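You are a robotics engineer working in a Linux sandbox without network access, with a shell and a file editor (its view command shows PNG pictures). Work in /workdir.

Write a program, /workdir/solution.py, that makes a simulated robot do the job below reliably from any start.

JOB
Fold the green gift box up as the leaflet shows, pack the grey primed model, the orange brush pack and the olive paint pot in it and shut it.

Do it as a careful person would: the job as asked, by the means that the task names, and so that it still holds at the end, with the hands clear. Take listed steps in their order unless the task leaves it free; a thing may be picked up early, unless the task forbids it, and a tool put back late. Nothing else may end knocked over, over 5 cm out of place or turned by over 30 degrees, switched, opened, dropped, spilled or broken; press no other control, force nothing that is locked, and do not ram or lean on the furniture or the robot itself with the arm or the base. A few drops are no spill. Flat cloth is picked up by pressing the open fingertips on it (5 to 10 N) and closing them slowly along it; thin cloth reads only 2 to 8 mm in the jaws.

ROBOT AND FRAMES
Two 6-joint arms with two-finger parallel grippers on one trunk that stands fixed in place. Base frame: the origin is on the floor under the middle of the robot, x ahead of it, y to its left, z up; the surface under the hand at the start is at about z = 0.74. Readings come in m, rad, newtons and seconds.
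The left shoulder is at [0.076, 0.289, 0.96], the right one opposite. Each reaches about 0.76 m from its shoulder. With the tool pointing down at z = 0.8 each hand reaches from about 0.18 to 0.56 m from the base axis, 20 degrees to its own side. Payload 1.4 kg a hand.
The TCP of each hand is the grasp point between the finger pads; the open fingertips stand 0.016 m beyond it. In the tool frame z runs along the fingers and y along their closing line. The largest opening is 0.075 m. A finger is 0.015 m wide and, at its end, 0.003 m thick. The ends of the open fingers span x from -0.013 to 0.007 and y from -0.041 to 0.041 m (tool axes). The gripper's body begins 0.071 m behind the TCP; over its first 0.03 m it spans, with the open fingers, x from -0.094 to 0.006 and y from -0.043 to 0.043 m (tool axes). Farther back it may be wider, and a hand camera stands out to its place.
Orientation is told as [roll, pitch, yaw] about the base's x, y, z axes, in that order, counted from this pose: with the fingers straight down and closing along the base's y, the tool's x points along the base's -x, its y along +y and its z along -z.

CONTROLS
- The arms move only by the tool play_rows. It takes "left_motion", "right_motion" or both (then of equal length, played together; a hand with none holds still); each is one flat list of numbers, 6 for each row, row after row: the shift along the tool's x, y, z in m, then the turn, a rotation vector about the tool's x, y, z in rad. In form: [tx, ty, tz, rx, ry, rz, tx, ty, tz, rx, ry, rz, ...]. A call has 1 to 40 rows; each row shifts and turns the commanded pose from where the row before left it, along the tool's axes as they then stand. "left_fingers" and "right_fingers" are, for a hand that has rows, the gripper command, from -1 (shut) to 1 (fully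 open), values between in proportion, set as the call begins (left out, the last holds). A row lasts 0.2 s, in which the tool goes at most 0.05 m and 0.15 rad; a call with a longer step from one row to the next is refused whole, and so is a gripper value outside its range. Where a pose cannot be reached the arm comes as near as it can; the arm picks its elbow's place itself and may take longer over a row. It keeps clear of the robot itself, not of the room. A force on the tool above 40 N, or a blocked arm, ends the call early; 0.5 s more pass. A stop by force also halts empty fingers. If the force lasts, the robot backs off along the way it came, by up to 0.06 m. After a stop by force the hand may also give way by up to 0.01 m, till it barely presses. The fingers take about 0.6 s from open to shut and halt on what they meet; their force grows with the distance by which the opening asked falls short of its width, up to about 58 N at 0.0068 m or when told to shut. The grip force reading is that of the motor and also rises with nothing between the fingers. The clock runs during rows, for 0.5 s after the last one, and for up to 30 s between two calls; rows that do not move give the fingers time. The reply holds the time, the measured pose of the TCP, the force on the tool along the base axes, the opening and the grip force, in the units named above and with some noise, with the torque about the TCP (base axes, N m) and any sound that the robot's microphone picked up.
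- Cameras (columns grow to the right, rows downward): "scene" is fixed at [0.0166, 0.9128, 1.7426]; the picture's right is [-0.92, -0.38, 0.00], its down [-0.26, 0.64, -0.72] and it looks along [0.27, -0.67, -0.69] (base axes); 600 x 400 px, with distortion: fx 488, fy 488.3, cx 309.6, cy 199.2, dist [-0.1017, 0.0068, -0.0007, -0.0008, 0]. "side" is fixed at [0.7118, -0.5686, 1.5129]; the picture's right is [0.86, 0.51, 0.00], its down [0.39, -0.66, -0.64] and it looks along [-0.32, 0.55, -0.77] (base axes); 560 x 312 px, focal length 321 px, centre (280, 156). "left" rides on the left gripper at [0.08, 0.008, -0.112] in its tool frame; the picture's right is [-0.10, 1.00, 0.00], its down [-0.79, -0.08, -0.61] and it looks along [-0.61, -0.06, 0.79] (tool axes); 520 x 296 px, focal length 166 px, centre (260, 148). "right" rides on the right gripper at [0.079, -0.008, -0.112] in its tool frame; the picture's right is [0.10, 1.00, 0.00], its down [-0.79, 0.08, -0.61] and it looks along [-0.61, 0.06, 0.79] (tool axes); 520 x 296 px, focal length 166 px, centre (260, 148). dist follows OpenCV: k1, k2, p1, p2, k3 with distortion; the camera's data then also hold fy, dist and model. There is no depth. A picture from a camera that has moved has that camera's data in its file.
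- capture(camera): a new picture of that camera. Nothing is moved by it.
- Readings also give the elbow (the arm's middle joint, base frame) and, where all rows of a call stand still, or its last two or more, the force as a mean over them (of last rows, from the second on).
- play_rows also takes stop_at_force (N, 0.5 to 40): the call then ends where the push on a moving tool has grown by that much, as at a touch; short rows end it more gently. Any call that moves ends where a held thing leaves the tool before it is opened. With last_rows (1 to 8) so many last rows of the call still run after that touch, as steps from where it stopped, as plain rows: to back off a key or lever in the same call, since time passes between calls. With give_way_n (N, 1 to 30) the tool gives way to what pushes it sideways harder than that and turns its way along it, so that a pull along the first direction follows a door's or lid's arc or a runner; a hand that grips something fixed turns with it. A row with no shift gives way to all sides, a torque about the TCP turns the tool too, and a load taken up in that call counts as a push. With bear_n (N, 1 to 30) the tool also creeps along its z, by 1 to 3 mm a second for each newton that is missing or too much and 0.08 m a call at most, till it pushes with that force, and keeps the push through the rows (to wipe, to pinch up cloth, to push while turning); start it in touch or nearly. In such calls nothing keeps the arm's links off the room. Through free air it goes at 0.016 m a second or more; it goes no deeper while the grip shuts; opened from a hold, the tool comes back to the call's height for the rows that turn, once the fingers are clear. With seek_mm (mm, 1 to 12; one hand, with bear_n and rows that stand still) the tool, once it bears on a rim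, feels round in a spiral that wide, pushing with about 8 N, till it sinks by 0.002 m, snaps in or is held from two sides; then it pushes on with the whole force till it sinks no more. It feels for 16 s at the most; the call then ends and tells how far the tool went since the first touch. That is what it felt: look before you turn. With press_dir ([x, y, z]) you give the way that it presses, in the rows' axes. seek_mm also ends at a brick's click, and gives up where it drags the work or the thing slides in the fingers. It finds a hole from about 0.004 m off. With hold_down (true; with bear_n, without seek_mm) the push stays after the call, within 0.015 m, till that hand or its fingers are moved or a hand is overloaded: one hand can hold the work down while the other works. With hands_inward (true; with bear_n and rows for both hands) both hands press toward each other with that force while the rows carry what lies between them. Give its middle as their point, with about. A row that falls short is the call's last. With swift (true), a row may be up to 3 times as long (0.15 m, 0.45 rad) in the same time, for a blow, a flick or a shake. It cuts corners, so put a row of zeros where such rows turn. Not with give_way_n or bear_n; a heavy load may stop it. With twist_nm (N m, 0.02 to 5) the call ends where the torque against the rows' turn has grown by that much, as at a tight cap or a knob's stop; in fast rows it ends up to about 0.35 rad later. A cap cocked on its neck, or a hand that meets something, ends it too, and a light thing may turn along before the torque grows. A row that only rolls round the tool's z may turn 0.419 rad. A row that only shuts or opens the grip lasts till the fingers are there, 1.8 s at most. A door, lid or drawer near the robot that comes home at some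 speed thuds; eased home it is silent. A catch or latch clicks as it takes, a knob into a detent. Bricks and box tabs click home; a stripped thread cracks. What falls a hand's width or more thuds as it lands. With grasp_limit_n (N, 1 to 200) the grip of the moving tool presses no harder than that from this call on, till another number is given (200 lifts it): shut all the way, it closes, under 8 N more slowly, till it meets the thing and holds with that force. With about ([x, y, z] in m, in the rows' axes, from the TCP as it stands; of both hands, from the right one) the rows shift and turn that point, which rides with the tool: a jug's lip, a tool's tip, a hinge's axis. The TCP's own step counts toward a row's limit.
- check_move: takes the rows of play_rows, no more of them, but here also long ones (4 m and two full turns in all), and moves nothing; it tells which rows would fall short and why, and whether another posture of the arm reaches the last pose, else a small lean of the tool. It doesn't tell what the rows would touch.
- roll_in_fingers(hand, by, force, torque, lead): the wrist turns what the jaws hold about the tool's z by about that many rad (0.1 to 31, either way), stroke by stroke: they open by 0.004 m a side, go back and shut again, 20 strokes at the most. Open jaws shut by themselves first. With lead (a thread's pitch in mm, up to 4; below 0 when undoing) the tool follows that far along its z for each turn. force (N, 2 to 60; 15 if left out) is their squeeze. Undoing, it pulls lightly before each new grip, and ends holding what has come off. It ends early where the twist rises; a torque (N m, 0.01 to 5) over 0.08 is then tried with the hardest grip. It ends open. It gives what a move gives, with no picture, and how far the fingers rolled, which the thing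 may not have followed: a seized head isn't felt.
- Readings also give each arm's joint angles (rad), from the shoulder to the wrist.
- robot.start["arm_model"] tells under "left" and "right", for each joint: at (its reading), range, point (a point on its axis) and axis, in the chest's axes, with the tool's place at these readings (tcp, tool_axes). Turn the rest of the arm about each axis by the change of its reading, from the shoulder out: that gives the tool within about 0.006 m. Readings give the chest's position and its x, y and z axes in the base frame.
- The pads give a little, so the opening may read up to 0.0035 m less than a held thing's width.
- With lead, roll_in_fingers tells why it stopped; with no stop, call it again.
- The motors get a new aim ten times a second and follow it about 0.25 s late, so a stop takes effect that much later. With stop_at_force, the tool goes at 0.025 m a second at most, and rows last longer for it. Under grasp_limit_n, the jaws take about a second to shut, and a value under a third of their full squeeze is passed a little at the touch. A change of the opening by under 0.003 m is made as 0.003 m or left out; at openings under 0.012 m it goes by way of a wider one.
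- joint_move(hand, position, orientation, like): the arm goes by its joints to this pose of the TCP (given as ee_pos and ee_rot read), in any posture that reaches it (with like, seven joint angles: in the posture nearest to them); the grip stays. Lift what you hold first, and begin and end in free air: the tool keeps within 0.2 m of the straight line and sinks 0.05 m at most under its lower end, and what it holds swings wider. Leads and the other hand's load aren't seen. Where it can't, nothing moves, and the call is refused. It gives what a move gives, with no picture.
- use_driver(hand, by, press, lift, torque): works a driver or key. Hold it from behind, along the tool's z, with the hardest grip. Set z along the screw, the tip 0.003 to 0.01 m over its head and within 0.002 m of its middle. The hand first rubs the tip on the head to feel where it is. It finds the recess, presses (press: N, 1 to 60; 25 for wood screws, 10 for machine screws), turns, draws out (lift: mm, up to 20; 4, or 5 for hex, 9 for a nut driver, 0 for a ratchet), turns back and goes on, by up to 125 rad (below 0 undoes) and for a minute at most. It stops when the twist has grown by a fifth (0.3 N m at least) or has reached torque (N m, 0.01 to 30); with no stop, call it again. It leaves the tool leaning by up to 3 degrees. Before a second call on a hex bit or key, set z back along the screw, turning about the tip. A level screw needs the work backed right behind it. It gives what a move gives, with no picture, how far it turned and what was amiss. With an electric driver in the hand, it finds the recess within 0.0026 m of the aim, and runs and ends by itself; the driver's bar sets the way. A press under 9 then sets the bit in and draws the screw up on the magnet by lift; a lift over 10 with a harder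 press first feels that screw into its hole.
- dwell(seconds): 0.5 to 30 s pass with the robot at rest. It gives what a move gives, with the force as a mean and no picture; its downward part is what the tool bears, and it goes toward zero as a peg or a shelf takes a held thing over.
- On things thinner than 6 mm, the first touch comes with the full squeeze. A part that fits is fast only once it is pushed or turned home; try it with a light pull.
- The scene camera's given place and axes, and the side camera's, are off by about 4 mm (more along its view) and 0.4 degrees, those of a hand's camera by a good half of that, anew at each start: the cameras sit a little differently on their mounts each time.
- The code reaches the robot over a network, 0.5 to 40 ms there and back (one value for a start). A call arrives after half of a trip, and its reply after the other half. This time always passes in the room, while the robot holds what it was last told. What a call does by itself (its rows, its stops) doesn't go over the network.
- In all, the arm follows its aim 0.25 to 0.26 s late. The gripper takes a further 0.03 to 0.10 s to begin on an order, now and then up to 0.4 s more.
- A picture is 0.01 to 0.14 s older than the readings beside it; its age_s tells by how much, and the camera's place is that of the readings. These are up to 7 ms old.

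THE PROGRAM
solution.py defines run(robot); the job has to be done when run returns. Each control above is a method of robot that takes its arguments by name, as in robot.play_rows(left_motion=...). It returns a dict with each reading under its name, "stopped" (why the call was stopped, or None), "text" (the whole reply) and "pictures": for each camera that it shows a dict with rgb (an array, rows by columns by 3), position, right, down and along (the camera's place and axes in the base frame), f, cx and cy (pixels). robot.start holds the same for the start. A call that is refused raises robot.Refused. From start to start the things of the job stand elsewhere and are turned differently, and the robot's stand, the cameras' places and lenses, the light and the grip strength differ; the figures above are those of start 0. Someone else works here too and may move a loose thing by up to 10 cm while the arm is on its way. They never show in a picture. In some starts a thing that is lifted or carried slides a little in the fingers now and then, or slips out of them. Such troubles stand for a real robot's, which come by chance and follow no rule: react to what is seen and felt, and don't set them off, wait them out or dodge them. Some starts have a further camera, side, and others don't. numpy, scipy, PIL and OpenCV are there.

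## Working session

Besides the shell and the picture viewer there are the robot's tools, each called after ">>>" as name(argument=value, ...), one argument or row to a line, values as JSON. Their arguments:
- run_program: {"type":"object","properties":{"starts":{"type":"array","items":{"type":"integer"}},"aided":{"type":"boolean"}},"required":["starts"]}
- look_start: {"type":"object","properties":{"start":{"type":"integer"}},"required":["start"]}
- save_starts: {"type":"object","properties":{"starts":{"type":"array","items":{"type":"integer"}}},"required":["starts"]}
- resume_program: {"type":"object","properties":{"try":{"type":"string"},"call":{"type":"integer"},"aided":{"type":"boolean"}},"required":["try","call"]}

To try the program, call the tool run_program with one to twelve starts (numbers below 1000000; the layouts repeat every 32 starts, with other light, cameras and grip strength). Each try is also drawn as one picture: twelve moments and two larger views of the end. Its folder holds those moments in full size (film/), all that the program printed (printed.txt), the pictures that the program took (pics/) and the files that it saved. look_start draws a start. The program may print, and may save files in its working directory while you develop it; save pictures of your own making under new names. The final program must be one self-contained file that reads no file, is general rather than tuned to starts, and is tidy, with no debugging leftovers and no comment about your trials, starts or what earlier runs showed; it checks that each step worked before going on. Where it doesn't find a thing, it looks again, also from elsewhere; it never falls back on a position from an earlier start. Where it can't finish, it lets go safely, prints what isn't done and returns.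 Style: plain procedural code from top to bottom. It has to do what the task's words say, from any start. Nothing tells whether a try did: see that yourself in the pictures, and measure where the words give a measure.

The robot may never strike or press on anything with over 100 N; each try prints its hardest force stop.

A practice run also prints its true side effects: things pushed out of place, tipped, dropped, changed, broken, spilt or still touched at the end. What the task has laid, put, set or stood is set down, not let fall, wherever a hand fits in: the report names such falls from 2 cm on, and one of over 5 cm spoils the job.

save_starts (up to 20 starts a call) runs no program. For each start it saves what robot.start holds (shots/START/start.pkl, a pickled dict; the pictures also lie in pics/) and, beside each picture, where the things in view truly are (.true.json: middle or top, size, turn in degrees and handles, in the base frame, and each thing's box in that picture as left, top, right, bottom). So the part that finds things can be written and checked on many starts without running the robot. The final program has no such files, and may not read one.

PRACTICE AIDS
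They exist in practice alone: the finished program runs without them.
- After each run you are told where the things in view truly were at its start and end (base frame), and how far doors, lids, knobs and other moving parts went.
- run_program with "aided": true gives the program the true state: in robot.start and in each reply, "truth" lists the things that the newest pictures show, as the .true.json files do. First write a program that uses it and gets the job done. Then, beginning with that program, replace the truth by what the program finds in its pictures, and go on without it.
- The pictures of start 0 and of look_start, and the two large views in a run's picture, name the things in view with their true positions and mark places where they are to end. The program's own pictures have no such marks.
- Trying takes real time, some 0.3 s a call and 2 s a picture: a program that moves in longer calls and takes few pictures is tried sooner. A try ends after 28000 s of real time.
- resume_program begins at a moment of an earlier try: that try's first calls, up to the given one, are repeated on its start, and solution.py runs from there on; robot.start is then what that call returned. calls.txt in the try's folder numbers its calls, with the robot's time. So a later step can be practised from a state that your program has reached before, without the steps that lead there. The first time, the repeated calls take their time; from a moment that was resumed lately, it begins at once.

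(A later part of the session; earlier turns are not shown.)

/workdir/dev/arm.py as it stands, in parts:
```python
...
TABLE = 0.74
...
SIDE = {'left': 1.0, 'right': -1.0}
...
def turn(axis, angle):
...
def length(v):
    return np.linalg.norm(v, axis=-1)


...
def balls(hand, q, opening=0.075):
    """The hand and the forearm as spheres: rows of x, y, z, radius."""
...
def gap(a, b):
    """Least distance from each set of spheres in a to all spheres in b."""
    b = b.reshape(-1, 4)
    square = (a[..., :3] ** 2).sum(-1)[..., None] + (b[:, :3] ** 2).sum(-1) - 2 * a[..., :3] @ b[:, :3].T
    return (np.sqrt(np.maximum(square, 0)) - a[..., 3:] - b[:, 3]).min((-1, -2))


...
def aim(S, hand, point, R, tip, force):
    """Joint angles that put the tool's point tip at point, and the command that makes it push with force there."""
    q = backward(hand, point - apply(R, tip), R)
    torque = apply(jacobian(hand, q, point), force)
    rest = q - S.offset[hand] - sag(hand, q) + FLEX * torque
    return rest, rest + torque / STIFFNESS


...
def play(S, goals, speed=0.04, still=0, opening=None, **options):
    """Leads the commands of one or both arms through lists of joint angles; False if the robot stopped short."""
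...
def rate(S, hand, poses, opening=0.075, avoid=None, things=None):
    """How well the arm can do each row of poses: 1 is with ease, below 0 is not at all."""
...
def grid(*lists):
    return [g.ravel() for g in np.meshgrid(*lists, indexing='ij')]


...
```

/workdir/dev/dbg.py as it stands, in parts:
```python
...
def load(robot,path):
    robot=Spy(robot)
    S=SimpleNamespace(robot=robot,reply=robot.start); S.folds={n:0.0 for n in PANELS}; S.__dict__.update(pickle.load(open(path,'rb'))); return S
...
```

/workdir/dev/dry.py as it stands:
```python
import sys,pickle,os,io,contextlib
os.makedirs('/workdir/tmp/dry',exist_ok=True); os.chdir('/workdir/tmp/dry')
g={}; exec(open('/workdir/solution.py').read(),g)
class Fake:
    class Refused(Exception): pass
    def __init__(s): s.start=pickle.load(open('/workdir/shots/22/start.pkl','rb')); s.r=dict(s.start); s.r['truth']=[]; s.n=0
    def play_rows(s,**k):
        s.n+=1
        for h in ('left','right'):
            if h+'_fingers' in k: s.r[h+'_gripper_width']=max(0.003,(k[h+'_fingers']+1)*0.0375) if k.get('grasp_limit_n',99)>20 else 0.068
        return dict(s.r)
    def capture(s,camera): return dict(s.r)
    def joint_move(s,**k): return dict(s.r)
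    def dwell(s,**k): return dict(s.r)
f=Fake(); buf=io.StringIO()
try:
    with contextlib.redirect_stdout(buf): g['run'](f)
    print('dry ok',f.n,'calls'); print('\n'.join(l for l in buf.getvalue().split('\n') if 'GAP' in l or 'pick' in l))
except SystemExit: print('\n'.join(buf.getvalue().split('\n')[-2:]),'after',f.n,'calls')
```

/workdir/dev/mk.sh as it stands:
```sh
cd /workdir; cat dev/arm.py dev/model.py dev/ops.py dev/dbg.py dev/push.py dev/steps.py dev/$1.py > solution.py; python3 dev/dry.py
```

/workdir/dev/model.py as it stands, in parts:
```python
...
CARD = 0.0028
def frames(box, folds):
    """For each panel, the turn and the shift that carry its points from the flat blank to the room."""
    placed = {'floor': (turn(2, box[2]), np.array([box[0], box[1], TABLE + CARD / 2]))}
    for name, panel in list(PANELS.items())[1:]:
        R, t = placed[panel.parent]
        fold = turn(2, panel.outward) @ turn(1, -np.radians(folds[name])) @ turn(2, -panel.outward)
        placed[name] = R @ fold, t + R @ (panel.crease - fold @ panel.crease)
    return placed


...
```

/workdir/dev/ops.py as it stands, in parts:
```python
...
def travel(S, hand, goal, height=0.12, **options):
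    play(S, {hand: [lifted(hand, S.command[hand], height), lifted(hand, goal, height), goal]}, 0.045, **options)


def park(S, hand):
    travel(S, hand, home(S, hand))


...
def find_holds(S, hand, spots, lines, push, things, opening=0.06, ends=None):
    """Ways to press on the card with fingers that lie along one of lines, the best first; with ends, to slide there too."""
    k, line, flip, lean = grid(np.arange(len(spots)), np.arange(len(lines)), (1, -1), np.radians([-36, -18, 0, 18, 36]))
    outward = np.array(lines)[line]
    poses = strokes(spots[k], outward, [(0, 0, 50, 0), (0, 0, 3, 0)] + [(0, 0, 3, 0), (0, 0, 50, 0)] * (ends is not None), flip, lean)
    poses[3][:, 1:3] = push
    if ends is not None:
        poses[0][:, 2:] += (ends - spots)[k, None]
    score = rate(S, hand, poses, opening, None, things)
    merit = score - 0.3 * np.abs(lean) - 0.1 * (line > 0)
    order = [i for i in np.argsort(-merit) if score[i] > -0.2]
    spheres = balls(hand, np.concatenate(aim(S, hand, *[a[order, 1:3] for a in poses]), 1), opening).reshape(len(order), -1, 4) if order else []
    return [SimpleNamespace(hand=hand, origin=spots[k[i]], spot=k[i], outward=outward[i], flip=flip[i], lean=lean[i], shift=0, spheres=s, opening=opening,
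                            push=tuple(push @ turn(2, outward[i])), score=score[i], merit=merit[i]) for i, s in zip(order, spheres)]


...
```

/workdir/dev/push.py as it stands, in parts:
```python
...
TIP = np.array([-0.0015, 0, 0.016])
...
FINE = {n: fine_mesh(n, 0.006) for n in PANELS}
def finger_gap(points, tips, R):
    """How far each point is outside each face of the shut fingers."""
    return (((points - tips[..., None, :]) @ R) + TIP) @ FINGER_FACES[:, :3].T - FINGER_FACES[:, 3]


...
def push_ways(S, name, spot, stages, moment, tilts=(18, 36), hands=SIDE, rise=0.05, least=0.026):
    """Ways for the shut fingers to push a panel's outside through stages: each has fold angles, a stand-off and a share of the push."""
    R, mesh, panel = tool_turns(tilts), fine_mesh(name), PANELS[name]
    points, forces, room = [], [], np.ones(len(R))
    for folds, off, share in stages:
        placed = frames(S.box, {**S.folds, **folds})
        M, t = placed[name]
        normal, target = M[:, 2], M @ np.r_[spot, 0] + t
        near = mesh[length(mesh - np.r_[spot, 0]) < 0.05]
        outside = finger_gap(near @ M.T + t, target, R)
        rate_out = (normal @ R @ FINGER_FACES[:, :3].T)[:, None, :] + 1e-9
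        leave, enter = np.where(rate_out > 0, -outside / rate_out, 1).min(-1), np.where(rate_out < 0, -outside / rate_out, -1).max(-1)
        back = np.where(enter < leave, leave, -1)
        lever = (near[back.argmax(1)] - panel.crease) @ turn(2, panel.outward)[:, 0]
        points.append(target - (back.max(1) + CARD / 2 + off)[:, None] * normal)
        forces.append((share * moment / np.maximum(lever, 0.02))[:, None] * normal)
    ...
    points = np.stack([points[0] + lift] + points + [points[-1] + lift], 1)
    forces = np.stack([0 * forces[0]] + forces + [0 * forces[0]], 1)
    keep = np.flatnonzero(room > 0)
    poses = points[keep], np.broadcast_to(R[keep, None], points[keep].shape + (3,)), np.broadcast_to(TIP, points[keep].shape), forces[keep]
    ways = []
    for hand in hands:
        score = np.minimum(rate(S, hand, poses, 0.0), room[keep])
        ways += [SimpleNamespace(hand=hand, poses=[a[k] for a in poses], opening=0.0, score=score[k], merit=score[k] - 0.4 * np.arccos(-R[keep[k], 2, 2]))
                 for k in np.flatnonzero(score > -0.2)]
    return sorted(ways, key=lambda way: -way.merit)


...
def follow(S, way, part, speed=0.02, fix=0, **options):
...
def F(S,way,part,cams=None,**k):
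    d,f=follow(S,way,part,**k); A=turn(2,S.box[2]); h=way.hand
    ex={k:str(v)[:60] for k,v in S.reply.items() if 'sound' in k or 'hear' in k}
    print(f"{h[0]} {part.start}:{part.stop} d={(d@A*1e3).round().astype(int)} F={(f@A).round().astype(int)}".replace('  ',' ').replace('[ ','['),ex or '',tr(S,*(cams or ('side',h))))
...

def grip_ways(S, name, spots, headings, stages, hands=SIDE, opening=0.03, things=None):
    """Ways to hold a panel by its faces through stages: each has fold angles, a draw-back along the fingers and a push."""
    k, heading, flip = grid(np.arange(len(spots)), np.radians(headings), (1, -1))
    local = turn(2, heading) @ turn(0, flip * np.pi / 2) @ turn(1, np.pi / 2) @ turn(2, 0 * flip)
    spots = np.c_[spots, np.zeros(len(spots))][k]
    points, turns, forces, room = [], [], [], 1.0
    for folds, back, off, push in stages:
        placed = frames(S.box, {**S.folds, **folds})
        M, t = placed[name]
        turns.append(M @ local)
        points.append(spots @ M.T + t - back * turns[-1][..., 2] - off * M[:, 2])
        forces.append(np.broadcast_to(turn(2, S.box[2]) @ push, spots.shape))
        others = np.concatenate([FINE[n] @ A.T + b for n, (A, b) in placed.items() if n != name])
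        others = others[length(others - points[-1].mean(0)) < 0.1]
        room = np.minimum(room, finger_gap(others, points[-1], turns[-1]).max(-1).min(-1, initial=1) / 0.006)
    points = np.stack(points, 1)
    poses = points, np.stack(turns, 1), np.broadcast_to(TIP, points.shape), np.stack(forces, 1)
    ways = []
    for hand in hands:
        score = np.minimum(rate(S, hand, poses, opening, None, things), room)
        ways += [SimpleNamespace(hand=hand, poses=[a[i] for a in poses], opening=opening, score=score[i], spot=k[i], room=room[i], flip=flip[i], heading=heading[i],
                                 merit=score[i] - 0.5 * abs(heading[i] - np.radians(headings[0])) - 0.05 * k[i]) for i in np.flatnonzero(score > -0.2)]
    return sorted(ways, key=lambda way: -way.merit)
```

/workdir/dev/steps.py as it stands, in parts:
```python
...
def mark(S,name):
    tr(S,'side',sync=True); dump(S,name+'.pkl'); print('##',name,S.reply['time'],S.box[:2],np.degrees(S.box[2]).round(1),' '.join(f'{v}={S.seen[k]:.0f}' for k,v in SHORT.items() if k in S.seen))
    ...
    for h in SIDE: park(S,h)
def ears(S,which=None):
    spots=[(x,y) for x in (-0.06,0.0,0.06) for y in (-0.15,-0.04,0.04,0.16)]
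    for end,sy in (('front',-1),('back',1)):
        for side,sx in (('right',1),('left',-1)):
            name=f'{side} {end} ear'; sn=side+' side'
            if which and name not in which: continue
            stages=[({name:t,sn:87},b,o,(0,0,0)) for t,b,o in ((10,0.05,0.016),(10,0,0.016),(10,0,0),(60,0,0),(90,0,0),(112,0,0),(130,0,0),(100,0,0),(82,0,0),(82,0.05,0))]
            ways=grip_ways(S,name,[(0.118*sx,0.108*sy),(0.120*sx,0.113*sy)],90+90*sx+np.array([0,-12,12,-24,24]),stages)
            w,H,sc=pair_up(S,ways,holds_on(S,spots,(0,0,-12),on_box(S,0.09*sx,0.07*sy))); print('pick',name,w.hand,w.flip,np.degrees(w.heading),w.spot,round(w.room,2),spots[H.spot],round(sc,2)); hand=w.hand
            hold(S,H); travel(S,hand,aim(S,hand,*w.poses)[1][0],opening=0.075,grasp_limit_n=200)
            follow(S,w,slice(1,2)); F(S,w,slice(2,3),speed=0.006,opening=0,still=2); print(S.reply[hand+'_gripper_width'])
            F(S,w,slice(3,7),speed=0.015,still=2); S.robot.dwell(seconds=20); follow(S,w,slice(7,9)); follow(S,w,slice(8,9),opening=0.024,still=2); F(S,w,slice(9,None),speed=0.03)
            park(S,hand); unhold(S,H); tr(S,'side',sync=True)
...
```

```bash
cd /workdir; tail -2 runs/073_start22/calls.txt; python3 - <<'EOF'
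s=open('dev/model.py').read()
s=s.replace("""    placed = {'floor': (turn(2, box[2]), np.array([box[0], box[1], TABLE + CARD / 2]))}
""","""    tip, foot = turn(0, np.radians(folds.get('floor', 0))), np.array([0, -0.078, -CARD / 2])
    placed = {'floor': (turn(2, box[2]) @ tip, np.array([box[0], box[1], TABLE + CARD / 2]) + turn(2, box[2]) @ (foot - tip @ foot))}
""")
open('dev/model.py','w').write(s)
EOF
cat > tmp/t1.py <<'EOF'
exec(open('/workdir/dev/arm.py').read()+open('/workdir/dev/model.py').read()+open('/workdir/dev/ops.py').read()+open('/workdir/dev/dbg.py').read()+open('/workdir/dev/push.py').read())
S=SimpleNamespace(**pickle.load(open('/workdir/runs/073_start22/d.pkl','rb')))
Z=(0,0,0)
for bw,lid in ((50,0),(55,20),(55,35),(60,50)):
  for sx,name in ((1,'right wing'),(-1,'left wing')):
    for top in (140,150,158):
        S.folds.update({'back wall':bw,'lid':lid})
        stages=[({name:t},b,0,Z) for t,b in ((0,0.05),(0,0),(45,0),(90,0),(120,0),(top,0),(90,0.05))]
        ways=grip_ways(S,name,[(0.116*sx,0.238),(0.112*sx,0.236)],-90-sx*np.array([30,15,45,0,60]),stages)
        print(bw,lid,name,top,[(w.hand[0],int(round(np.degrees(w.heading))),int(w.flip),round(w.score,2),round(w.room,2)) for w in ways[:3]])
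EOF
python3 tmp/t1.py | sed 's/np.float64//g'
```

```text
347 694.4 s capture
348 694.4 s capture
50 0 right wing 140 []
50 0 right wing 150 []
50 0 right wing 158 []
50 0 left wing 140 []
50 0 left wing 150 []
50 0 left wing 158 []
55 20 right wing 140 []
55 20 right wing 150 []
55 20 right wing 158 []
55 20 left wing 140 []
55 20 left wing 150 []
55 20 left wing 158 []
55 35 right wing 140 []
55 35 right wing 150 []
55 35 right wing 158 []
55 35 left wing 140 [('r', -45, -1, (0.24), (0.24)), ('r', -30, -1, (-0.05), (1.0)), ('r', -30, -1, (-0.12), (1.0))]
55 35 left wing 150 []
55 35 left wing 158 []
60 50 right wing 140 []
60 50 right wing 150 []
60 50 right wing 158 []
60 50 left wing 140 []
60 50 left wing 150 []
60 50 left wing 158 []
```

```bash
cd /workdir; cat > tmp/t1.py <<'EOF'
exec(open('/workdir/dev/arm.py').read()+open('/workdir/dev/model.py').read()+open('/workdir/dev/ops.py').read()+open('/workdir/dev/dbg.py').read()+open('/workdir/dev/push.py').read().replace("np.flatnonzero(score > -0.2)]\n    return sorted(ways, key=lambda way: -way.merit)\n","np.flatnonzero(score > -99)]\n    return sorted(ways, key=lambda way: -way.merit)\n").replace("score = np.minimum(rate(S, hand, poses, opening, None, things), room)","score = rate(S, hand, poses, opening, None, things)"))
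S=SimpleNamespace(**pickle.load(open('/workdir/runs/073_start22/d.pkl','rb')))
Z=(0,0,0)
for bw,lid in ((50,0),(55,35)):
  for sx,name in ((1,'right wing'),(-1,'left wing')):
    for top in (110,130,150):
        S.folds.update({'back wall':bw,'lid':lid})
        stages=[({name:t},b,0,Z) for t,b in ((0,0.05),(0,0),(45,0),(90,0),(top,0),(90,0.05))]
        ways=grip_ways(S,name,[(0.116*sx,0.238)],-90-sx*np.array([0,15,30,45]),stages,hands=['left'])
        ways.sort(key=lambda w:(abs(w.heading+np.pi/2),w.flip))
        print(bw,lid,name,top,' '.join(f"[{np.degrees(w.heading):.0f} {w.flip} s{w.score:.1f} r{w.room:.1f}]" for w in ways))
EOF
python3 tmp/t1.py
```

```text
50 0 right wing 110 [-90 -1 s-1.3 r0.8] [-90 1 s-6.0 r-3.2] [-105 -1 s-3.6 r1.0] [-105 1 s-4.7 r-1.5] [-120 -1 s-4.8 r1.0] [-120 1 s-5.4 r-0.2] [-135 -1 s-5.8 r1.0] [-135 1 s-6.5 r1.0]
50 0 right wing 130 [-90 -1 s-1.8 r-0.4] [-90 1 s-6.0 r-3.2] [-105 -1 s-3.6 r1.0] [-105 1 s-4.7 r-2.1] [-120 -1 s-4.8 r1.0] [-120 1 s-5.4 r-1.0] [-135 -1 s-5.8 r1.0] [-135 1 s-6.5 r0.9]
50 0 right wing 150 [-90 -1 s-4.5 r-1.8] [-90 1 s-6.0 r-3.2] [-105 -1 s-3.6 r-0.8] [-105 1 s-4.7 r-2.8] [-120 -1 s-4.8 r0.3] [-120 1 s-5.4 r-1.9] [-135 -1 s-5.8 r1.0] [-135 1 s-6.5 r-0.7]
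50 0 left wing 110 [-90 -1 s1.0 r-3.2] [-90 1 s-4.5 r0.8] [-75 -1 s-0.4 r-1.5] [-75 1 s-5.7 r1.0] [-60 -1 s-2.3 r-0.2] [-60 1 s-6.8 r1.0] [-45 -1 s-3.4 r1.0] [-45 1 s-3.9 r1.0]
50 0 left wing 130 [-90 -1 s0.9 r-3.2] [-90 1 s-4.5 r-0.4] [-75 -1 s-0.4 r-2.1] [-75 1 s-5.7 r1.0] [-60 -1 s-2.3 r-1.0] [-60 1 s-6.8 r1.0] [-45 -1 s-0.8 r0.9] [-45 1 s-3.9 r1.0]
50 0 left wing 150 [-90 -1 s-1.5 r-3.2] [-90 1 s-4.5 r-1.8] [-75 -1 s-1.4 r-2.8] [-75 1 s-5.7 r-0.8] [-60 -1 s-1.6 r-1.9] [-60 1 s-6.8 r0.3] [-45 -1 s-1.8 r-0.7] [-45 1 s-3.9 r1.0]
55 35 right wing 110 [-90 -1 s-2.1 r0.8] [-90 1 s-5.1 r-3.2] [-105 -1 s-3.3 r1.0] [-105 1 s-5.4 r-1.5] [-120 -1 s-4.4 r1.0] [-120 1 s-5.8 r-0.2] [-135 -1 s-5.5 r1.0] [-135 1 s-6.2 r1.0]
55 35 right wing 130 [-90 -1 s-2.1 r-0.4] [-90 1 s-5.1 r-3.2] [-105 -1 s-3.3 r1.0] [-105 1 s-5.4 r-2.1] [-120 -1 s-4.4 r1.0] [-120 1 s-5.8 r-1.0] [-135 -1 s-5.5 r1.0] [-135 1 s-6.2 r0.9]
55 35 right wing 150 [-90 -1 s-2.1 r-1.8] [-90 1 s-5.1 r-3.2] [-105 -1 s-3.3 r-0.8] [-105 1 s-5.4 r-2.8] [-120 -1 s-4.4 r0.3] [-120 1 s-5.8 r-1.9] [-135 -1 s-5.5 r1.0] [-135 1 s-6.2 r-0.7]
55 35 left wing 110 [-90 -1 s-2.2 r-3.2] [-90 1 s-2.8 r0.8] [-75 -1 s-3.1 r-1.5] [-75 1 s-1.9 r1.0] [-60 -1 s-3.9 r-0.2] [-60 1 s-1.2 r1.0] [-45 -1 s-4.8 r1.0] [-45 1 s-2.9 r1.0]
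55 35 left wing 130 [-90 -1 s-4.6 r-3.2] [-90 1 s-2.8 r-0.4] [-75 -1 s-5.1 r-2.1] [-75 1 s-1.9 r1.0] [-60 -1 s-5.6 r-1.0] [-60 1 s-1.5 r1.0] [-45 -1 s-6.0 r0.9] [-45 1 s-3.7 r1.0]
55 35 left wing 150 [-90 -1 s-7.1 r-3.2] [-90 1 s-2.8 r-1.8] [-75 -1 s-7.1 r-2.8] [-75 1 s-1.9 r-0.8] [-60 -1 s-7.1 r-1.9] [-60 1 s-1.7 r0.3] [-45 -1 s-7.1 r-0.7] [-45 1 s-4.2 r1.0]
```

```bash
cd /workdir; cat > tmp/t1.py <<'EOF'
exec(open('/workdir/dev/arm.py').read()+open('/workdir/dev/model.py').read()+open('/workdir/dev/ops.py').read()+open('/workdir/dev/dbg.py').read()+open('/workdir/dev/push.py').read())
S=SimpleNamespace(**pickle.load(open('/workdir/runs/073_start22/d.pkl','rb')))
Z=(0,0,0)
def rel(name,spot,heads,stages):
    k,heading,flip=grid([0],np.radians(heads),(1,-1))
    local = turn(2, heading) @ turn(0, flip * np.pi / 2) @ turn(1, np.pi / 2)
    P=[];T=[];room=1
    for folds,back in stages:
        placed=frames((0,0,0),{**S.folds,**folds}); M,t=placed[name]
        T.append(M@local); P.append(np.r_[spot,0]@M.T+t-back*T[-1][...,2])
        others=np.concatenate([FINE[n]@A.T+b for n,(A,b) in placed.items() if n!=name]); others=others[length(others-P[-1].mean(0))<0.1]
        room=np.minimum(room,finger_gap(others,P[-1],T[-1]).max(-1).min(-1,initial=1)/0.006)
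    return np.stack(P,1),np.stack(T,1),room,heading,flip
for top in (125,150):
 for bw,lid in ((25,0),(50,0),(55,20),(60,40),(80,45)):
  S.folds.update({'back wall':bw,'lid':lid})
  data={}
  for sx,name in ((1,'right wing'),(-1,'left wing')):
    data[name]=rel(name,(0.116*sx,0.238),-90-sx*np.array([0,15,30,45,60,75]),[({name:t},b) for t,b in ((0,0.04),(0,0),(45,0),(90,0),(top,0))])
  out=[]
  for yaw in range(-90,91,30):
    row=[]
    for name,(P,T,room,heading,flip) in data.items():
        best=(-9,)
        for x in (0.33,0.39,0.45):
            for y in (-0.1,0,0.1):
                A=turn(2,np.radians(yaw)); pts=P@A.T+[x,y,0]
                for hand in SIDE:
                    sc=np.minimum(rate(S,hand,(pts,A@T,np.broadcast_to(TIP,pts.shape),0*pts),0.03),room)
                    i=sc.argmax()
                    if sc[i]>best[0]: best=(sc[i],hand[0],x,y,abs(np.degrees(heading[i])+90))
        row.append(f"{best[0]:.1f}{best[1]}{best[2]*100:.0f},{best[3]*100:.0f},{best[4]:.0f}" if best[0]>0 else '-')
    out.append(f"{yaw}:"+'/'.join(row))
  print(top,bw,lid,'  '.join(out))
EOF
time python3 tmp/t1.py
```

```text
125 25 0 -90:-/-  -60:-/-  -30:-/-  0:-/-  30:1.0l33,-10,30/-  60:0.9l45,0,45/-  90:-/-
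125 50 0 -90:-/-  -60:-/-  -30:-/0.2l33,10,45  0:-/-  30:1.0l33,-10,15/-  60:1.0l33,-10,45/-  90:1.0l45,10,45/1.0r45,-10,45
125 55 20 -90:1.0r33,0,60/0.5l33,0,60  -60:-/1.0l33,10,45  -30:-/-  0:-/1.0l33,-10,15  30:1.0l33,-10,15/1.0l39,-10,15  60:1.0l33,-10,15/1.0l39,0,15  90:1.0l39,10,15/1.0r39,-10,15
125 60 40 -90:1.0r33,-10,45/1.0l33,-10,45  -60:1.0r33,10,45/1.0l39,10,45  -30:-/1.0r45,-10,45  0:-/1.0r45,0,45  30:-/0.5r33,10,45  60:-/-  90:0.3l33,10,15/1.0r33,-10,15
125 80 45 -90:1.0r39,0,45/1.0l39,0,45  -60:1.0r39,10,45/-  -30:-/0.6r45,-10,45  0:-/1.0r45,10,45  30:-/-  60:-/-  90:-/-
150 25 0 -90:-/-  -60:-/-  -30:-/-  0:-/-  30:0.3l39,-10,30/-  60:0.9l45,0,45/-  90:-/-
150 50 0 -90:-/-  -60:-/-  -30:-/-  0:-/-  30:0.3l33,-10,30/-  60:1.0l39,-10,45/-  90:1.0l45,10,45/1.0r45,-10,45
150 55 20 -90:-/-  -60:-/-  -30:-/-  0:-/0.1l33,0,30  30:-/0.3l33,0,30  60:0.3l33,0,30/0.3l33,10,30  90:0.3l39,10,30/0.3r39,-10,30
150 60 40 -90:0.5r45,-10,60/0.5l45,10,60  -60:0.2r33,10,60/-  -30:-/0.4r45,-10,60  0:-/-  30:-/-  60:-/-  90:-/-
150 80 45 -90:-/-  -60:-/-  -30:-/-  0:-/-  30:-/-  60:-/-  90:-/-
real	0m5.862s
user	0m5.960s
sys	0m0.060s
```

```bash
cd /workdir; cat > tmp/t2.py <<'EOF'
exec(open('/workdir/dev/arm.py').read()+open('/workdir/dev/model.py').read()+open('/workdir/dev/ops.py').read()+open('/workdir/dev/dbg.py').read()+open('/workdir/dev/push.py').read())
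S=SimpleNamespace(**pickle.load(open('/workdir/runs/073_start22/d.pkl','rb')))
S.offset={h:np.zeros(6) for h in SIDE}
def rel(name,spot,heads,stages):
    k,heading,flip=grid([0],np.radians(heads),(1,-1))
    local = turn(2, heading) @ turn(0, flip * np.pi / 2) @ turn(1, np.pi / 2)
    P=[];T=[];room=1
    for folds,back in stages:
        placed=frames((0,0,0),{**S.folds,**folds}); M,t=placed[name]
        T.append(M@local); P.append(np.r_[spot,0]@M.T+t-back*T[-1][...,2])
        others=np.concatenate([FINE[n]@A.T+b for n,(A,b) in placed.items() if n!=name]); others=others[length(others-P[-1].mean(0))<0.1]
        room=np.minimum(room,finger_gap(others,P[-1],T[-1]).max(-1).min(-1,initial=1)/0.006)
    return np.stack(P,1),np.stack(T,1),room,heading,flip
import sys
top=int(sys.argv[1]); B0=int(sys.argv[2])
for name,spot,heads in (('right wing',(0.114,0.236),-90-np.array([30,45,60,75,90])),('left wing',(-0.114,0.236),-90+np.array([30,45,60,75,90])),('flap',(0.056,0.296),-90-np.array([0,15,30,45,60,75])),('flap',(-0.056,0.296),-90+np.array([0,15,30,45,60,75]))):
  sets=[rel(name,spot,heads,[({name:t,'back wall':b},k) for t,k,b in ((0,0.04,B0),(0,0,B0),(45,0,(B0+m)/2),(90,0,m),(top,0,e))]) for m in (30,50,70) for e in (30,50,70,88)]
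  P,T,room,heading,flip=[np.concatenate(a) for a in zip(*sets)]
  keep=room>0.5; P,T,room,heading,flip=[a[keep] for a in (P,T,room,heading,flip)]
  print(name,spot,keep.sum())
  for yaw in range(-90,91,30):
    A=turn(2,np.radians(yaw)); line=''
    for hand in SIDE:
      line+=' | '
      for x in (0.36,0.42,0.48):
        for y in (-0.1,0,0.1,0.2):
            pts=P@A.T+[x,y,0]
            sc=np.minimum(rate(S,hand,(pts,A@T,np.broadcast_to(TIP,pts.shape),0*pts),0.03),room)
            line+=str(min(9,int(sc.max()*10))) if sc.max()>0 else '.'
        line+=' '
    print(f'{yaw:4d}',line)
EOF
time python3 tmp/t2.py 152 50
```

```text
right wing (0.114, 0.236) 72
 -90  | .... .... ....  | .... .... .... 
 -60  | .... .... ....  | .... .... .... 
 -30  | .... .... ....  | .... .... .... 
   0  | .... .... ....  | .... .... .... 
  30  | .... .... ....  | .... .... .... 
  60  | 999. 999. 995.  | .... .... .... 
  90  | .... ..13 .699  | .... .... .... 
left wing (-0.114, 0.236) 72
 -90  | .... .... ....  | .... .... .... 
 -60  | .... .... ....  | .... .... .... 
 -30  | .... .... ....  | .... .... .... 
   0  | .... .... ....  | .... .... .... 
  30  | .... .... ....  | .... .... .... 
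  60  | .... .... ....  | .... .... .... 
  90  | .... .... ....  | .... 1... 96.. 
flap (0.056, 0.296) 72
 -90  | .... .... ....  | .... .... .... 
 -60  | .... .... ....  | .... .... .... 
 -30  | .... .... ....  | .... .... .... 
   0  | .... .... ....  | .... .... .... 
  30  | .... .... ....  | .... .... .... 
  60  | .... .... ....  | .... .... .... 
  90  | .... .... ....  | .... .... .... 
flap (-0.056, 0.296) 72
 -90  | .... .... ....  | .... .... .... 
 -60  | .... .... ....  | .... .... .... 
 -30  | .... .... 7...  | .... .... .... 
   0  | .... .... ....  | .... .... .... 
  30  | .... .... ....  | .... .... .... 
  60  | .... .... ....  | .... .... ..58 
  90  | .... .... ....  | .... .... .... 
real	0m3.867s
user	0m3.795s
sys	0m0.142s
```

```bash
cd /workdir; python3 - <<'EOF'
s=open('tmp/t2.py').read()
s=s.replace("{name:t,'back wall':b}","{name:t,'back wall':min(b,55+max(b-55,0)*0.35),'lid':b-min(b,55+max(b-55,0)*0.35)}")
s=s.replace("for m in (30,50,70) for e in (30,50,70,88)]","for m in (B0-25,B0,B0+25) for e in (B0-30,B0,B0+30)]")
s=s.replace("np.array([30,45,60,75,90])","np.array([15,30,45,60,75,90])")
s=s.replace("    print(f'{yaw:4d}',line)","    if any(c.isdigit() for c in line): print(f'{yaw:4d}',line)")
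open('tmp/t2.py','w').write(s)
EOF
for a in "130 50" "130 75" "130 100" "150 100"; do echo == $a; python3 tmp/t2.py $a; done
```

```text
== 130 50
right wing (0.114, 0.236) 90
  30  | 999. 999. 990.  | .... .... .... 
  60  | 9999 9999 9999  | .... .... .... 
  90  | .... .343 .999  | .... 2... 9... 
left wing (-0.114, 0.236) 90
 -30  | ...5 ...4 ....  | .... .... .... 
   0  | 0... 00.. 55..  | .... .... .... 
  30  | .... .... 331.  | .... .... .... 
  90  | .... ..22 ..99  | .... 43.. 99.. 
flap (0.056, 0.296) 90
  30  | ..28 ...5 ....  | .... .... .... 
  90  | .... 32.. 9973  | .... .... .... 
flap (-0.056, 0.296) 90
 -60  | 998. 999. 99..  | .... .... .... 
 -30  | 994. 9991 9999  | .... .... .... 
   0  | .53. 9999 9999  | .... .... 7... 
  30  | ...2 ..09 .599  | .... .... 93.. 
  60  | .... .... ...1  | ..10 4497 9999 
  90  | .... .... ....  | ...3 .239 7999 
== 130 75
right wing (0.114, 0.236) 90
 -90  | .... .... ....  | .30. .... .... 
  30  | 998. 53.. ....  | .... .... .... 
  60  | 9999 9999 9999  | .... .... .... 
  90  | .299 .999 .999  | 0... .... .... 
left wing (-0.114, 0.236) 90
 -90  | 03.. .... ....  | .... .... .... 
 -60  | ..65 ..23 ..5.  | .... .... .... 
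 -30  | ...5 ...3 ....  | .... .... .... 
   0  | 94.. 0... ....  | 5... 10.. .... 
  30  | 999. 9990 9999  | 0... .... .... 
  60  | .888 .999 .999  | .... .... .... 
  90  | ..09 ...9 ...9  | 92.. 99.. 99.. 
flap (0.056, 0.296) 90
 -90  | .... .... ....  | .999 ..6. .... 
  90  | 0... 30.. 7...  | .... .... .... 
flap (-0.056, 0.296) 90
 -90  | 99.. 6... ....  | .... .... .... 
 -60  | 9... 90.3 9889  | .... .... .... 
 -30  | 499. 997. 9990  | .... .... .... 
   0  | ...3 .349 4899  | .... .... 19.. 
  30  | .... .... ...2  | 0... 95.. 9976 
  60  | .... .... ....  | .... 0591 1999 
  90  | .... .... ....  | ..01 .039 ..79 
== 130 100
right wing (0.114, 0.236) 81
 -90  | .... .... ....  | 595. 595. 595. 
  60  | 021. .... ....  | .... .... .... 
  90  | .799 .997 .970  | .... .... .... 
left wing (-0.114, 0.236) 81
 -90  | 595. 5950 595.  | .... .... .... 
 -60  | ..57 ..49 ..59  | .... .... .... 
 -30  | .... ...1 ....  | 5... 81.. 9... 
   0  | 973. 3... ....  | 555. 155. .55. 
  30  | .299 .299 ..96  | 0... .... .... 
  60  | ...7 ...6 ...3  | .... .... .... 
  90  | .... .... ....  | 97.. 99.. 79.. 
flap (0.056, 0.296) 69
 -90  | .... .... ....  | ...6 ..39 .499 
flap (-0.056, 0.296) 69
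 -90  | .... 3... 94..  | .... .... .... 
   0  | .... .... ....  | .... .... ..8. 
  30  | .... .... ....  | .... ...1 ...9 
  60  | .... .... ....  | .... .... ...4 
== 150 100
right wing (0.114, 0.236) 45
  90  | ..2. .... ....  | .... .... .... 
left wing (-0.114, 0.236) 45
  30  | ..11 .... ....  | .... .... .... 
  90  | .... .... ....  | 2... .... .... 
flap (0.056, 0.296) 45
flap (-0.056, 0.296) 39
```

```bash
cd /workdir; python3 - <<'EOF'
s=open('dev/push.py').read()
s=s.replace("""        placed = frames(S.box, {**S.folds, **folds})
        M, t = placed[name]
        turns.append""","""        placed = frames(folds.get('box', S.box), {**S.folds, **folds})
        M, t = placed[name]
        turns.append""")
s=s.replace("others = np.concatenate([FINE[n] @ A.T + b for n, (A, b) in placed.items() if n != name])","others = np.concatenate([FINE[n] @ A.T + b for n, (A, b) in placed.items() if n != name and n not in also])")
s=s.replace("hands=SIDE, opening=0.03, things=None):\n    \"\"\"Ways to hold a panel","hands=SIDE, opening=0.03, things=None, also=()):\n    \"\"\"Ways to hold a panel")
open('dev/push.py','w').write(s)
EOF
cat >> dev/steps.py <<'EOF'
Z=(0,0,0)
DOUBLE=('wall top','inner wall','left front ear','right front ear')
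def spheres_of(S,w): return balls(w.hand,aim(S,w.hand,*w.poses)[1],w.opening)
def best_pair(S,A,B,pairs):
    sa,sb=[spheres_of(S,w) for w in A[:25]],[spheres_of(S,w) for w in B[:25]]
    sc,i,j=max((min(a.merit,b.merit,(min(gap(x[i][None],y[j])[0] for i,j in pairs)-0.012)/0.02)+0.1*(a.merit+b.merit),m,n) for m,(a,x) in enumerate(zip(A,sa)) for n,(b,y) in enumerate(zip(B,sb)))
    for w in (A[i],B[j]): print('pick',w.hand,'spot',w.spot,'head',round(np.degrees(w.heading)),'flip',w.flip,round(w.score,2),round(sc,2))
    return A[i],B[j]
def both(S,a,pa,b,pb,speed=0.02,**k):
    play(S,{a.hand:aim(S,a.hand,*[x[pa] for x in a.poses])[1],b.hand:aim(S,b.hand,*[x[pb] for x in b.poses])[1]},speed,**k)
def back_up(S,lid=30):
    down=(0,0,-8)
    A=grip_ways(S,'front wall',[(x,-0.1) for x in (0,-0.025,0.025)],90+np.array([0,-15,15,-30,30]),[({'floor':t},b,-0.0033,p) for t,b,p in ((0,0.06,Z),(0,0,Z),(12,0,(0,0,-3)),(25,0,(0,0,-3)),(12,0,(0,0,-4)),(0,0,down))],['right'],0.045,also=DOUBLE)
    B=grip_ways(S,'flap',[(x,0.287) for x in (0,-0.03,0.03)],-90+np.array([0,-15,15,-30,30]),[({'floor':t,'back wall':b,'lid':l},k,0,Z) for t,b,l,k in ((25,0,0,0.06),(25,0,0,0),(12,13,0,0),(0,25,0,0),(0,45,0,0),(0,70,0,0),(0,91,0,0),(0,93,lid,0),(0,70,lid*0.7,0),(0,54,lid*0.4,0),(0,54,lid*0.4,0.05))],['left'],0.06)
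    a,b=best_pair(S,A,B,[(5,6),(5,7)])
    travel(S,'right',aim(S,'right',*a.poses)[1][0],opening=0.045,grasp_limit_n=200); follow(S,a,slice(1,2)); F(S,a,slice(1,2),opening=0,still=3); print(S.reply['right_gripper_width'])
    F(S,a,slice(2,4),speed=0.015,still=2)
    travel(S,'left',aim(S,'left',*b.poses)[1][0],0.2,opening=0.075,grasp_limit_n=200); F(S,b,slice(1,2),speed=0.015); F(S,b,slice(1,2),opening=0,still=3); print(S.reply['left_gripper_width'])
    both(S,a,slice(4,6),b,slice(2,4),0.015); F(S,b,slice(4,7),speed=0.02,still=2); F(S,b,slice(7,8),speed=0.02,still=2); S.robot.dwell(seconds=25)
    F(S,b,slice(8,10)); follow(S,b,slice(9,10),opening=0.05,still=2); F(S,b,slice(10,11),still=2)
    return a,b
EOF
cat > dev/e35.py <<'EOF'
def run(robot):
    S=load(robot,'/workdir/runs/073_start22/d.pkl')
    a,b=back_up(S); park(S,'left'); S.a=a
    mark(S,'e')
EOF
sh dev/mk.sh e35
```

```text
dry ok 14 calls
pick right spot 0 head 60 flip 1 1.0 -1.44
pick left spot 0 head -60 flip -1 0.37 -1.44
```

```bash
cd /workdir; for l in 0 12 20; do sed -i "s/back_up(S.*); park/back_up(S,$l); park/" dev/e35.py; sh dev/mk.sh e35; done
```

```text
dry ok 14 calls
pick right spot 0 head 90 flip 1 1.0 0.91
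pick left spot 0 head -60 flip -1 1.0 0.91
dry ok 14 calls
pick right spot 0 head 105 flip 1 -0.01 -0.09
pick left spot 1 head -60 flip -1 1.0 -0.09
dry ok 14 calls
pick right spot 1 head 60 flip 1 0.1 -0.17
pick left spot 2 head -60 flip -1 1.0 -0.17
```

```bash
cd /workdir; sed -i "s/back_up(S.*); park/back_up(S,0); park/" dev/e35.py; sh dev/mk.sh e35
```

```text
dry ok 14 calls
pick right spot 0 head 90 flip 1 1.0 0.91
pick left spot 0 head -60 flip -1 1.0 0.91
```

>>> resume_program(
  try="073_start22",
  call=348,
  aided=true,
)

```text
start 22: the program ran to its end; ended at 747 s after 32 calls; force stops 0; side effects: gift front is still touched; gift inner is still touched; picture: runs/074_start22/film.png
truly, at the start (base frame, m): green gift box middle [0.38, 0.076, 0.741], turned 2.0 degrees; grey primed model middle [0.477, -0.145, 0.757], turned -62.0 degrees; green gift box inside top [0.38, 0.078, 0.743], turned 2.0 degrees; orange brush pack middle [0.321, -0.212, 0.75], turned 0.0 degrees; olive paint pot middle [0.309, -0.15, 0.756], turned -64.0 degrees; green gift box left side middle [0.264, 0.073, 0.741], turned to 0.0 degrees (shut 90.0, open 0.0); green gift box left back ear middle [0.261, 0.173, 0.741], turned to 0.0 degrees (shut 90.0, open 0.0); green gift box back wall middle [0.377, 0.177, 0.741], turned to -0.0 degrees (shut 90.0, open 0.0); green gift box inner wall middle [0.384, -0.081, 0.741], turned to -0.0 degrees (shut 90.0, open 0.0); green gift box wall top middle [0.383, -0.053, 0.741], turned to -0.0 degrees (shut 90.0, open 0.0); green gift box left front ear middle [0.267, -0.03, 0.741], turned to -0.0 degrees (shut 90.0, open 0.0); green gift box front wall middle [0.383, -0.025, 0.741], turned to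 -0.0 degrees (shut 90.0, open 0.0); green gift box left lid wing middle [0.268, 0.273, 0.741], turned to 0.0 degrees (shut 90.0, open 0.0); green gift box lid middle [0.374, 0.273, 0.741], turned to 0.0 degrees (shut 90.0, open 0.0); green gift box right side middle [0.496, 0.079, 0.741], turned to 0.0 degrees (shut 90.0, open 0.0); green gift box right back ear middle [0.493, 0.18, 0.741], turned to 0.0 degrees (shut 90.0, open 0.0)
truly, at the end (base frame, m): green gift box middle [0.383, 0.066, 0.744], turned 0.0 degrees; grey primed model middle [0.477, -0.145, 0.757], turned -62.0 degrees; green gift box inside top [0.383, 0.068, 0.746], turned 0.0 degrees; orange brush pack middle [0.321, -0.212, 0.75], turned 0.0 degrees; olive paint pot middle [0.309, -0.15, 0.756], turned -64.0 degrees; green gift box wall top middle [0.384, -0.009, 0.791], turned to 78.9 degrees (shut 90.0, open 0.0); green gift box inner wall middle [0.384, -0.005, 0.768], turned to 101.5 degrees (shut 90.0, open 0.0); green gift box front wall middle [0.384, -0.011, 0.766], turned to 89.6 degrees (shut 90.0, open 0.0); green gift box left side middle [0.291, 0.065, 0.769], turned to 88.8 degrees (shut 90.0, open 0.0); green gift box right side middle [0.475, 0.066, 0.769], turned to 88.8 degrees (shut 90.0, open 0.0); green gift box left back ear middle [0.318, 0.144, 0.772], turned to 77.6 degrees (shut 90.0, open 0.0); green gift box right back ear middle [0.448, 0.145, 0.772], turned to 78.2 degrees (shut 90.0, open 0.0); green gift box back wall middle [0.383, 0.166, 0.755], turned to 17.0 degrees (shut 90.0, open 0.0); green gift box lid flap middle [0.382, 0.279, 0.899], turned to 0.5 degrees (shut 90.0, open 0.0); green gift box left lid wing middle [0.276, 0.229, 0.825], turned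 to 1.2 degrees (shut 90.0, open 0.0); green gift box lid middle [0.382, 0.229, 0.822], turned to 37.7 degrees (shut 90.0, open 0.0)
truly, parts that move: green gift box left side turns from 90 (shut) to 0 (open) degrees: 0 at the start, 0 to 91.6 on the way, 88.8 at the end; green gift box left back ear turns from 90 (shut) to 0 (open) degrees: 0 at the start, 0 to 84.5 on the way, 77.6 at the end; green gift box back wall turns from 90 (shut) to 0 (open) degrees: -0 at the start, -1.3 to 17 on the way, 17 at the end; green gift box inner wall turns from 90 (shut) to 0 (open) degrees: -0 at the start, -0 to 108.7 on the way, 101.5 at the end; green gift box wall top turns from 90 (shut) to 0 (open) degrees: -0 at the start, -0 to 82.2 on the way, 78.9 at the end; green gift box left front ear turns from 90 (shut) to 0 (open) degrees: -0 at the start, -0 to -0 on the way, -0 at the end; green gift box front wall turns from 90 (shut) to 0 (open) degrees: -0 at the start, -0 to 90.5 on the way, 89.6 at the end; green gift box left lid wing turns from 90 (shut) to 0 (open) degrees: 0 at the start, 0 to 1.2 on the way, 1.2 at the end
pick right spot 0 head 90 flip 1 1.0 0.91
pick left spot 0 head -60 flip -1 1.0 0.91
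r 1:2 d=[1 1 4] F=[0 0 -1]  
0.0086
r 2:4 d=[0 -1 3] F=[0 1 -3]   box=[ 1 -7 -1 31]
l 1:2 d=[0 0 -3] F=[-1 1 1]  
l 1:2 d=[0 -1 -2] F=[-1 1 1]  
0.0022
l 4:7 d=[-3 19 -18] F=[-3 -3 7]   LS=89 RS=89 LB=79 RB=79 LID=77 FL=-7 box=[1 5 1 8]
l 7:8 d=[-4 20 -17] F=[-3 -3 6]  
l 8:10 d=[-4 0 -4] F=[0 0 2]   WT=79 IW=102 LID=46 FL=-11 box=[2 7 0 3]
l 10:11 d=[1 -1 -3] F=[-2 1 3]   LB=78 BW=17 LID=38 FL=0 box=[ 2  5 -1  2]
## e 747.0 [0.385 0.054] -2.8 LS=89 RS=89 LF=90 RF=90 LB=78 RB=79 FW=90 WT=79 IW=102 BW=17 LID=38 LW=3 FL=0
```

```bash
cd /workdir; python3 - <<'EOF'
s=open('dev/steps.py').read()
s=s.replace("def ears(S,which=None):","def ears(S,which=None,top=130,first=10):")
s=s.replace("((10,0.05,0.016),(10,0,0.016),(10,0,0),(60,0,0),(90,0,0),(112,0,0),(130,0,0),(100,0,0),(82,0,0),(82,0.05,0))","((first,0.05,0.016*(first<50)),(first,0,0.016*(first<50)),(first,0,0),(max(60,first),0,0),(90,0,0),(112,0,0),(top,0,0),(110,0,0),(top*0.6+4,0,0),(top*0.6+4,0.05,0))")
s=s.replace("{name:t,sn:87}","{name:t,sn:87 if first<50 else 91}").replace("opening=0.075,grasp_limit_n=200)\n            follow(S,w,slice(1,2)); F","opening=0.075 if first<50 else 0.04,grasp_limit_n=200)\n            follow(S,w,slice(1,2)); F")
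s=s.replace("for y in (-0.15,-0.04,0.04,0.16)]\n    for end","for y in (-0.15,-0.04,0.04,0.16)[first>50:]]\n    for end")
open('dev/steps.py','w').write(s)
EOF
cat > dev/e35.py <<'EOF'
def run(robot):
    S=load(robot,'/workdir/runs/073_start22/d.pkl'); park(S,'right')
    ears(S,('left back ear','right back ear'),148,77); mark(S,'d2')
    a,b=back_up(S,0); park(S,'left'); S.a=a
    mark(S,'e')
EOF
sh dev/mk.sh e35
```

```text
dry ok 39 calls
pick right back ear left -1 192.00000000000003 1 0.59 (0.0, 0.16) 0.04
pick left back ear right -1 12.000000000000002 0 0.24 (0.06, 0.16) 0.24
pick right spot 0 head 90 flip 1 1.0 0.91
pick left spot 0 head -60 flip -1 1.0 0.91
```

>>> resume_program(
  try="073_start22",
  call=348,
  aided=true,
)

```text
start 22: the program crashed; ended at 712 s after 5 calls; force stops 1, the hardest at 42 N; side effects: gift lid is still touched; picture: runs/075_start22/film.png
truly, at the start (base frame, m): green gift box middle [0.38, 0.076, 0.741], turned 2.0 degrees; grey primed model middle [0.477, -0.145, 0.757], turned -62.0 degrees; green gift box inside top [0.38, 0.078, 0.743], turned 2.0 degrees; orange brush pack middle [0.321, -0.212, 0.75], turned 0.0 degrees; olive paint pot middle [0.309, -0.15, 0.756], turned -64.0 degrees; green gift box left side middle [0.264, 0.073, 0.741], turned to 0.0 degrees (shut 90.0, open 0.0); green gift box left back ear middle [0.261, 0.173, 0.741], turned to 0.0 degrees (shut 90.0, open 0.0); green gift box back wall middle [0.377, 0.177, 0.741], turned to -0.0 degrees (shut 90.0, open 0.0); green gift box inner wall middle [0.384, -0.081, 0.741], turned to -0.0 degrees (shut 90.0, open 0.0); green gift box wall top middle [0.383, -0.053, 0.741], turned to -0.0 degrees (shut 90.0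, open 0.0); green gift box left front ear middle [0.267, -0.03, 0.741], turned to -0.0 degrees (shut 90.0, open 0.0); green gift box front wall middle [0.383, -0.025, 0.741], turned to -0.0 degrees (shut 90.0, open 0.0); green gift box left lid wing middle [0.268, 0.273, 0.741], turned to 0.0 degrees (shut 90.0, open 0.0); green gift box lid middle [0.374, 0.273, 0.741], turned to 0.0 degrees (shut 90.0, open 0.0); green gift box right side middle [0.496, 0.079, 0.741], turned to 0.0 degrees (shut 90.0, open 0.0); green gift box right back ear middle [0.493, 0.18, 0.741], turned to 0.0 degrees (shut 90.0, open 0.0)
truly, at the end (base frame, m): green gift box middle [0.381, 0.061, 0.742], turned 1.0 degrees; grey primed model middle [0.477, -0.145, 0.757], turned -62.0 degrees; green gift box inside top [0.381, 0.063, 0.743], turned 1.0 degrees; orange brush pack middle [0.321, -0.212, 0.75], turned 0.0 degrees; olive paint pot middle [0.309, -0.15, 0.756], turned -64.0 degrees; green gift box lid middle [0.377, 0.258, 0.741], turned to 0.0 degrees (shut 90.0, open 0.0); green gift box back wall middle [0.379, 0.162, 0.742], turned to -0.1 degrees (shut 90.0, open 0.0); green gift box left back ear middle [0.315, 0.139, 0.765], turned to 77.2 degrees (shut 90.0, open 0.0); green gift box right back ear middle [0.443, 0.142, 0.765], turned to 77.0 degrees (shut 90.0, open 0.0); green gift box left lid wing middle [0.271, 0.259, 0.742], turned to 1.2 degrees (shut 90.0, open 0.0); green gift box right lid wing middle [0.482, 0.263, 0.742], turned to 0.2 degrees (shut 90.0, open 0.0); green gift box lid flap middle [0.375, 0.349, 0.742], turned to 0.1 degrees (shut 90.0, open 0.0); green gift box left side middle [0.29, 0.059, 0.766], turned to 91.6 degrees (shut 90.0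, open 0.0); green gift box right side middle [0.472, 0.063, 0.766], turned to 91.5 degrees (shut 90.0, open 0.0); green gift box inner wall middle [0.383, -0.009, 0.767], turned to 98.3 degrees (shut 90.0, open 0.0); green gift box wall top middle [0.383, -0.013, 0.791], turned to 80.8 degrees (shut 90.0, open 0.0)
truly, parts that move: green gift box left side turns from 90 (shut) to 0 (open) degrees: 0 at the start, 0 to 91.6 on the way, 91.6 at the end; green gift box left back ear turns from 90 (shut) to 0 (open) degrees: 0 at the start, 0 to 77.2 on the way, 77.2 at the end; green gift box back wall turns from 90 (shut) to 0 (open) degrees: -0 at the start, -0.1 to -0 on the way, -0.1 at the end; green gift box inner wall turns from 90 (shut) to 0 (open) degrees: -0 at the start, -0 to 98.3 on the way, 98.3 at the end; green gift box wall top turns from 90 (shut) to 0 (open) degrees: -0 at the start, -0 to 80.8 on the way, 80.8 at the end; green gift box left front ear turns from 90 (shut) to 0 (open) degrees: -0 at the start, -0 to -0 on the way, -0 at the end; green gift box front wall turns from 90 (shut) to 0 (open) degrees: -0 at the start, -0 to 89.5 on the way, 89.5 at the end; green gift box left lid wing turns from 90 (shut) to 0 (open) degrees: 0 at the start, 0 to 1.2 on the way, 1.2 at the end
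pick right back ear left -1 192.00000000000003 1 0.59 (0.0, 0.16) 0.04
  >> play_rows 711.9 stops so far: 1, the hardest at 42 N
  >> play_rows 711.9 stopped in row 2 (left hand): the force on the tool passed its limit at 42 N (the readings are from after the stop) (hand on the other arm); the comma
STOP stopped in row 2 (left hand): the force on the tool passed its limit at 42 N (the readings are from after the stop) (hand on the other arm); the commanded pose is now the measured one {}
Traceback (most recent call last):
  File "solution.py", line 748, in run
    ears(S,('left back ear','right back ear'),148,77); mark(S,'d2')
    ~~~~^^^^^^^^^^^^^^^^^^^^^^^^^^^^^^^^^^^^^^^^^^^^^
  File "solution.py", line 671, in ears
    follow(S,w,slice(1,2)); F(S,w,slice(2,3),speed=0.006,opening=0,still=2); print(S.reply[hand+'_gripper_width'])
    ~~~~~~^^^^^^^^^^^^^^^^
  File "solution.py", line 606, in follow
    play(S, {way.hand: command}, speed, **options)
    ~~~~^^^^^^^^^^^^^^^^^^^^^^^^^^^^^^^^^^^^^^^^^^
  File "solution.py", line 196, in play
    raise GiveUp('the arm stopped short')
<run_path>.GiveUp: the arm stopped short
```

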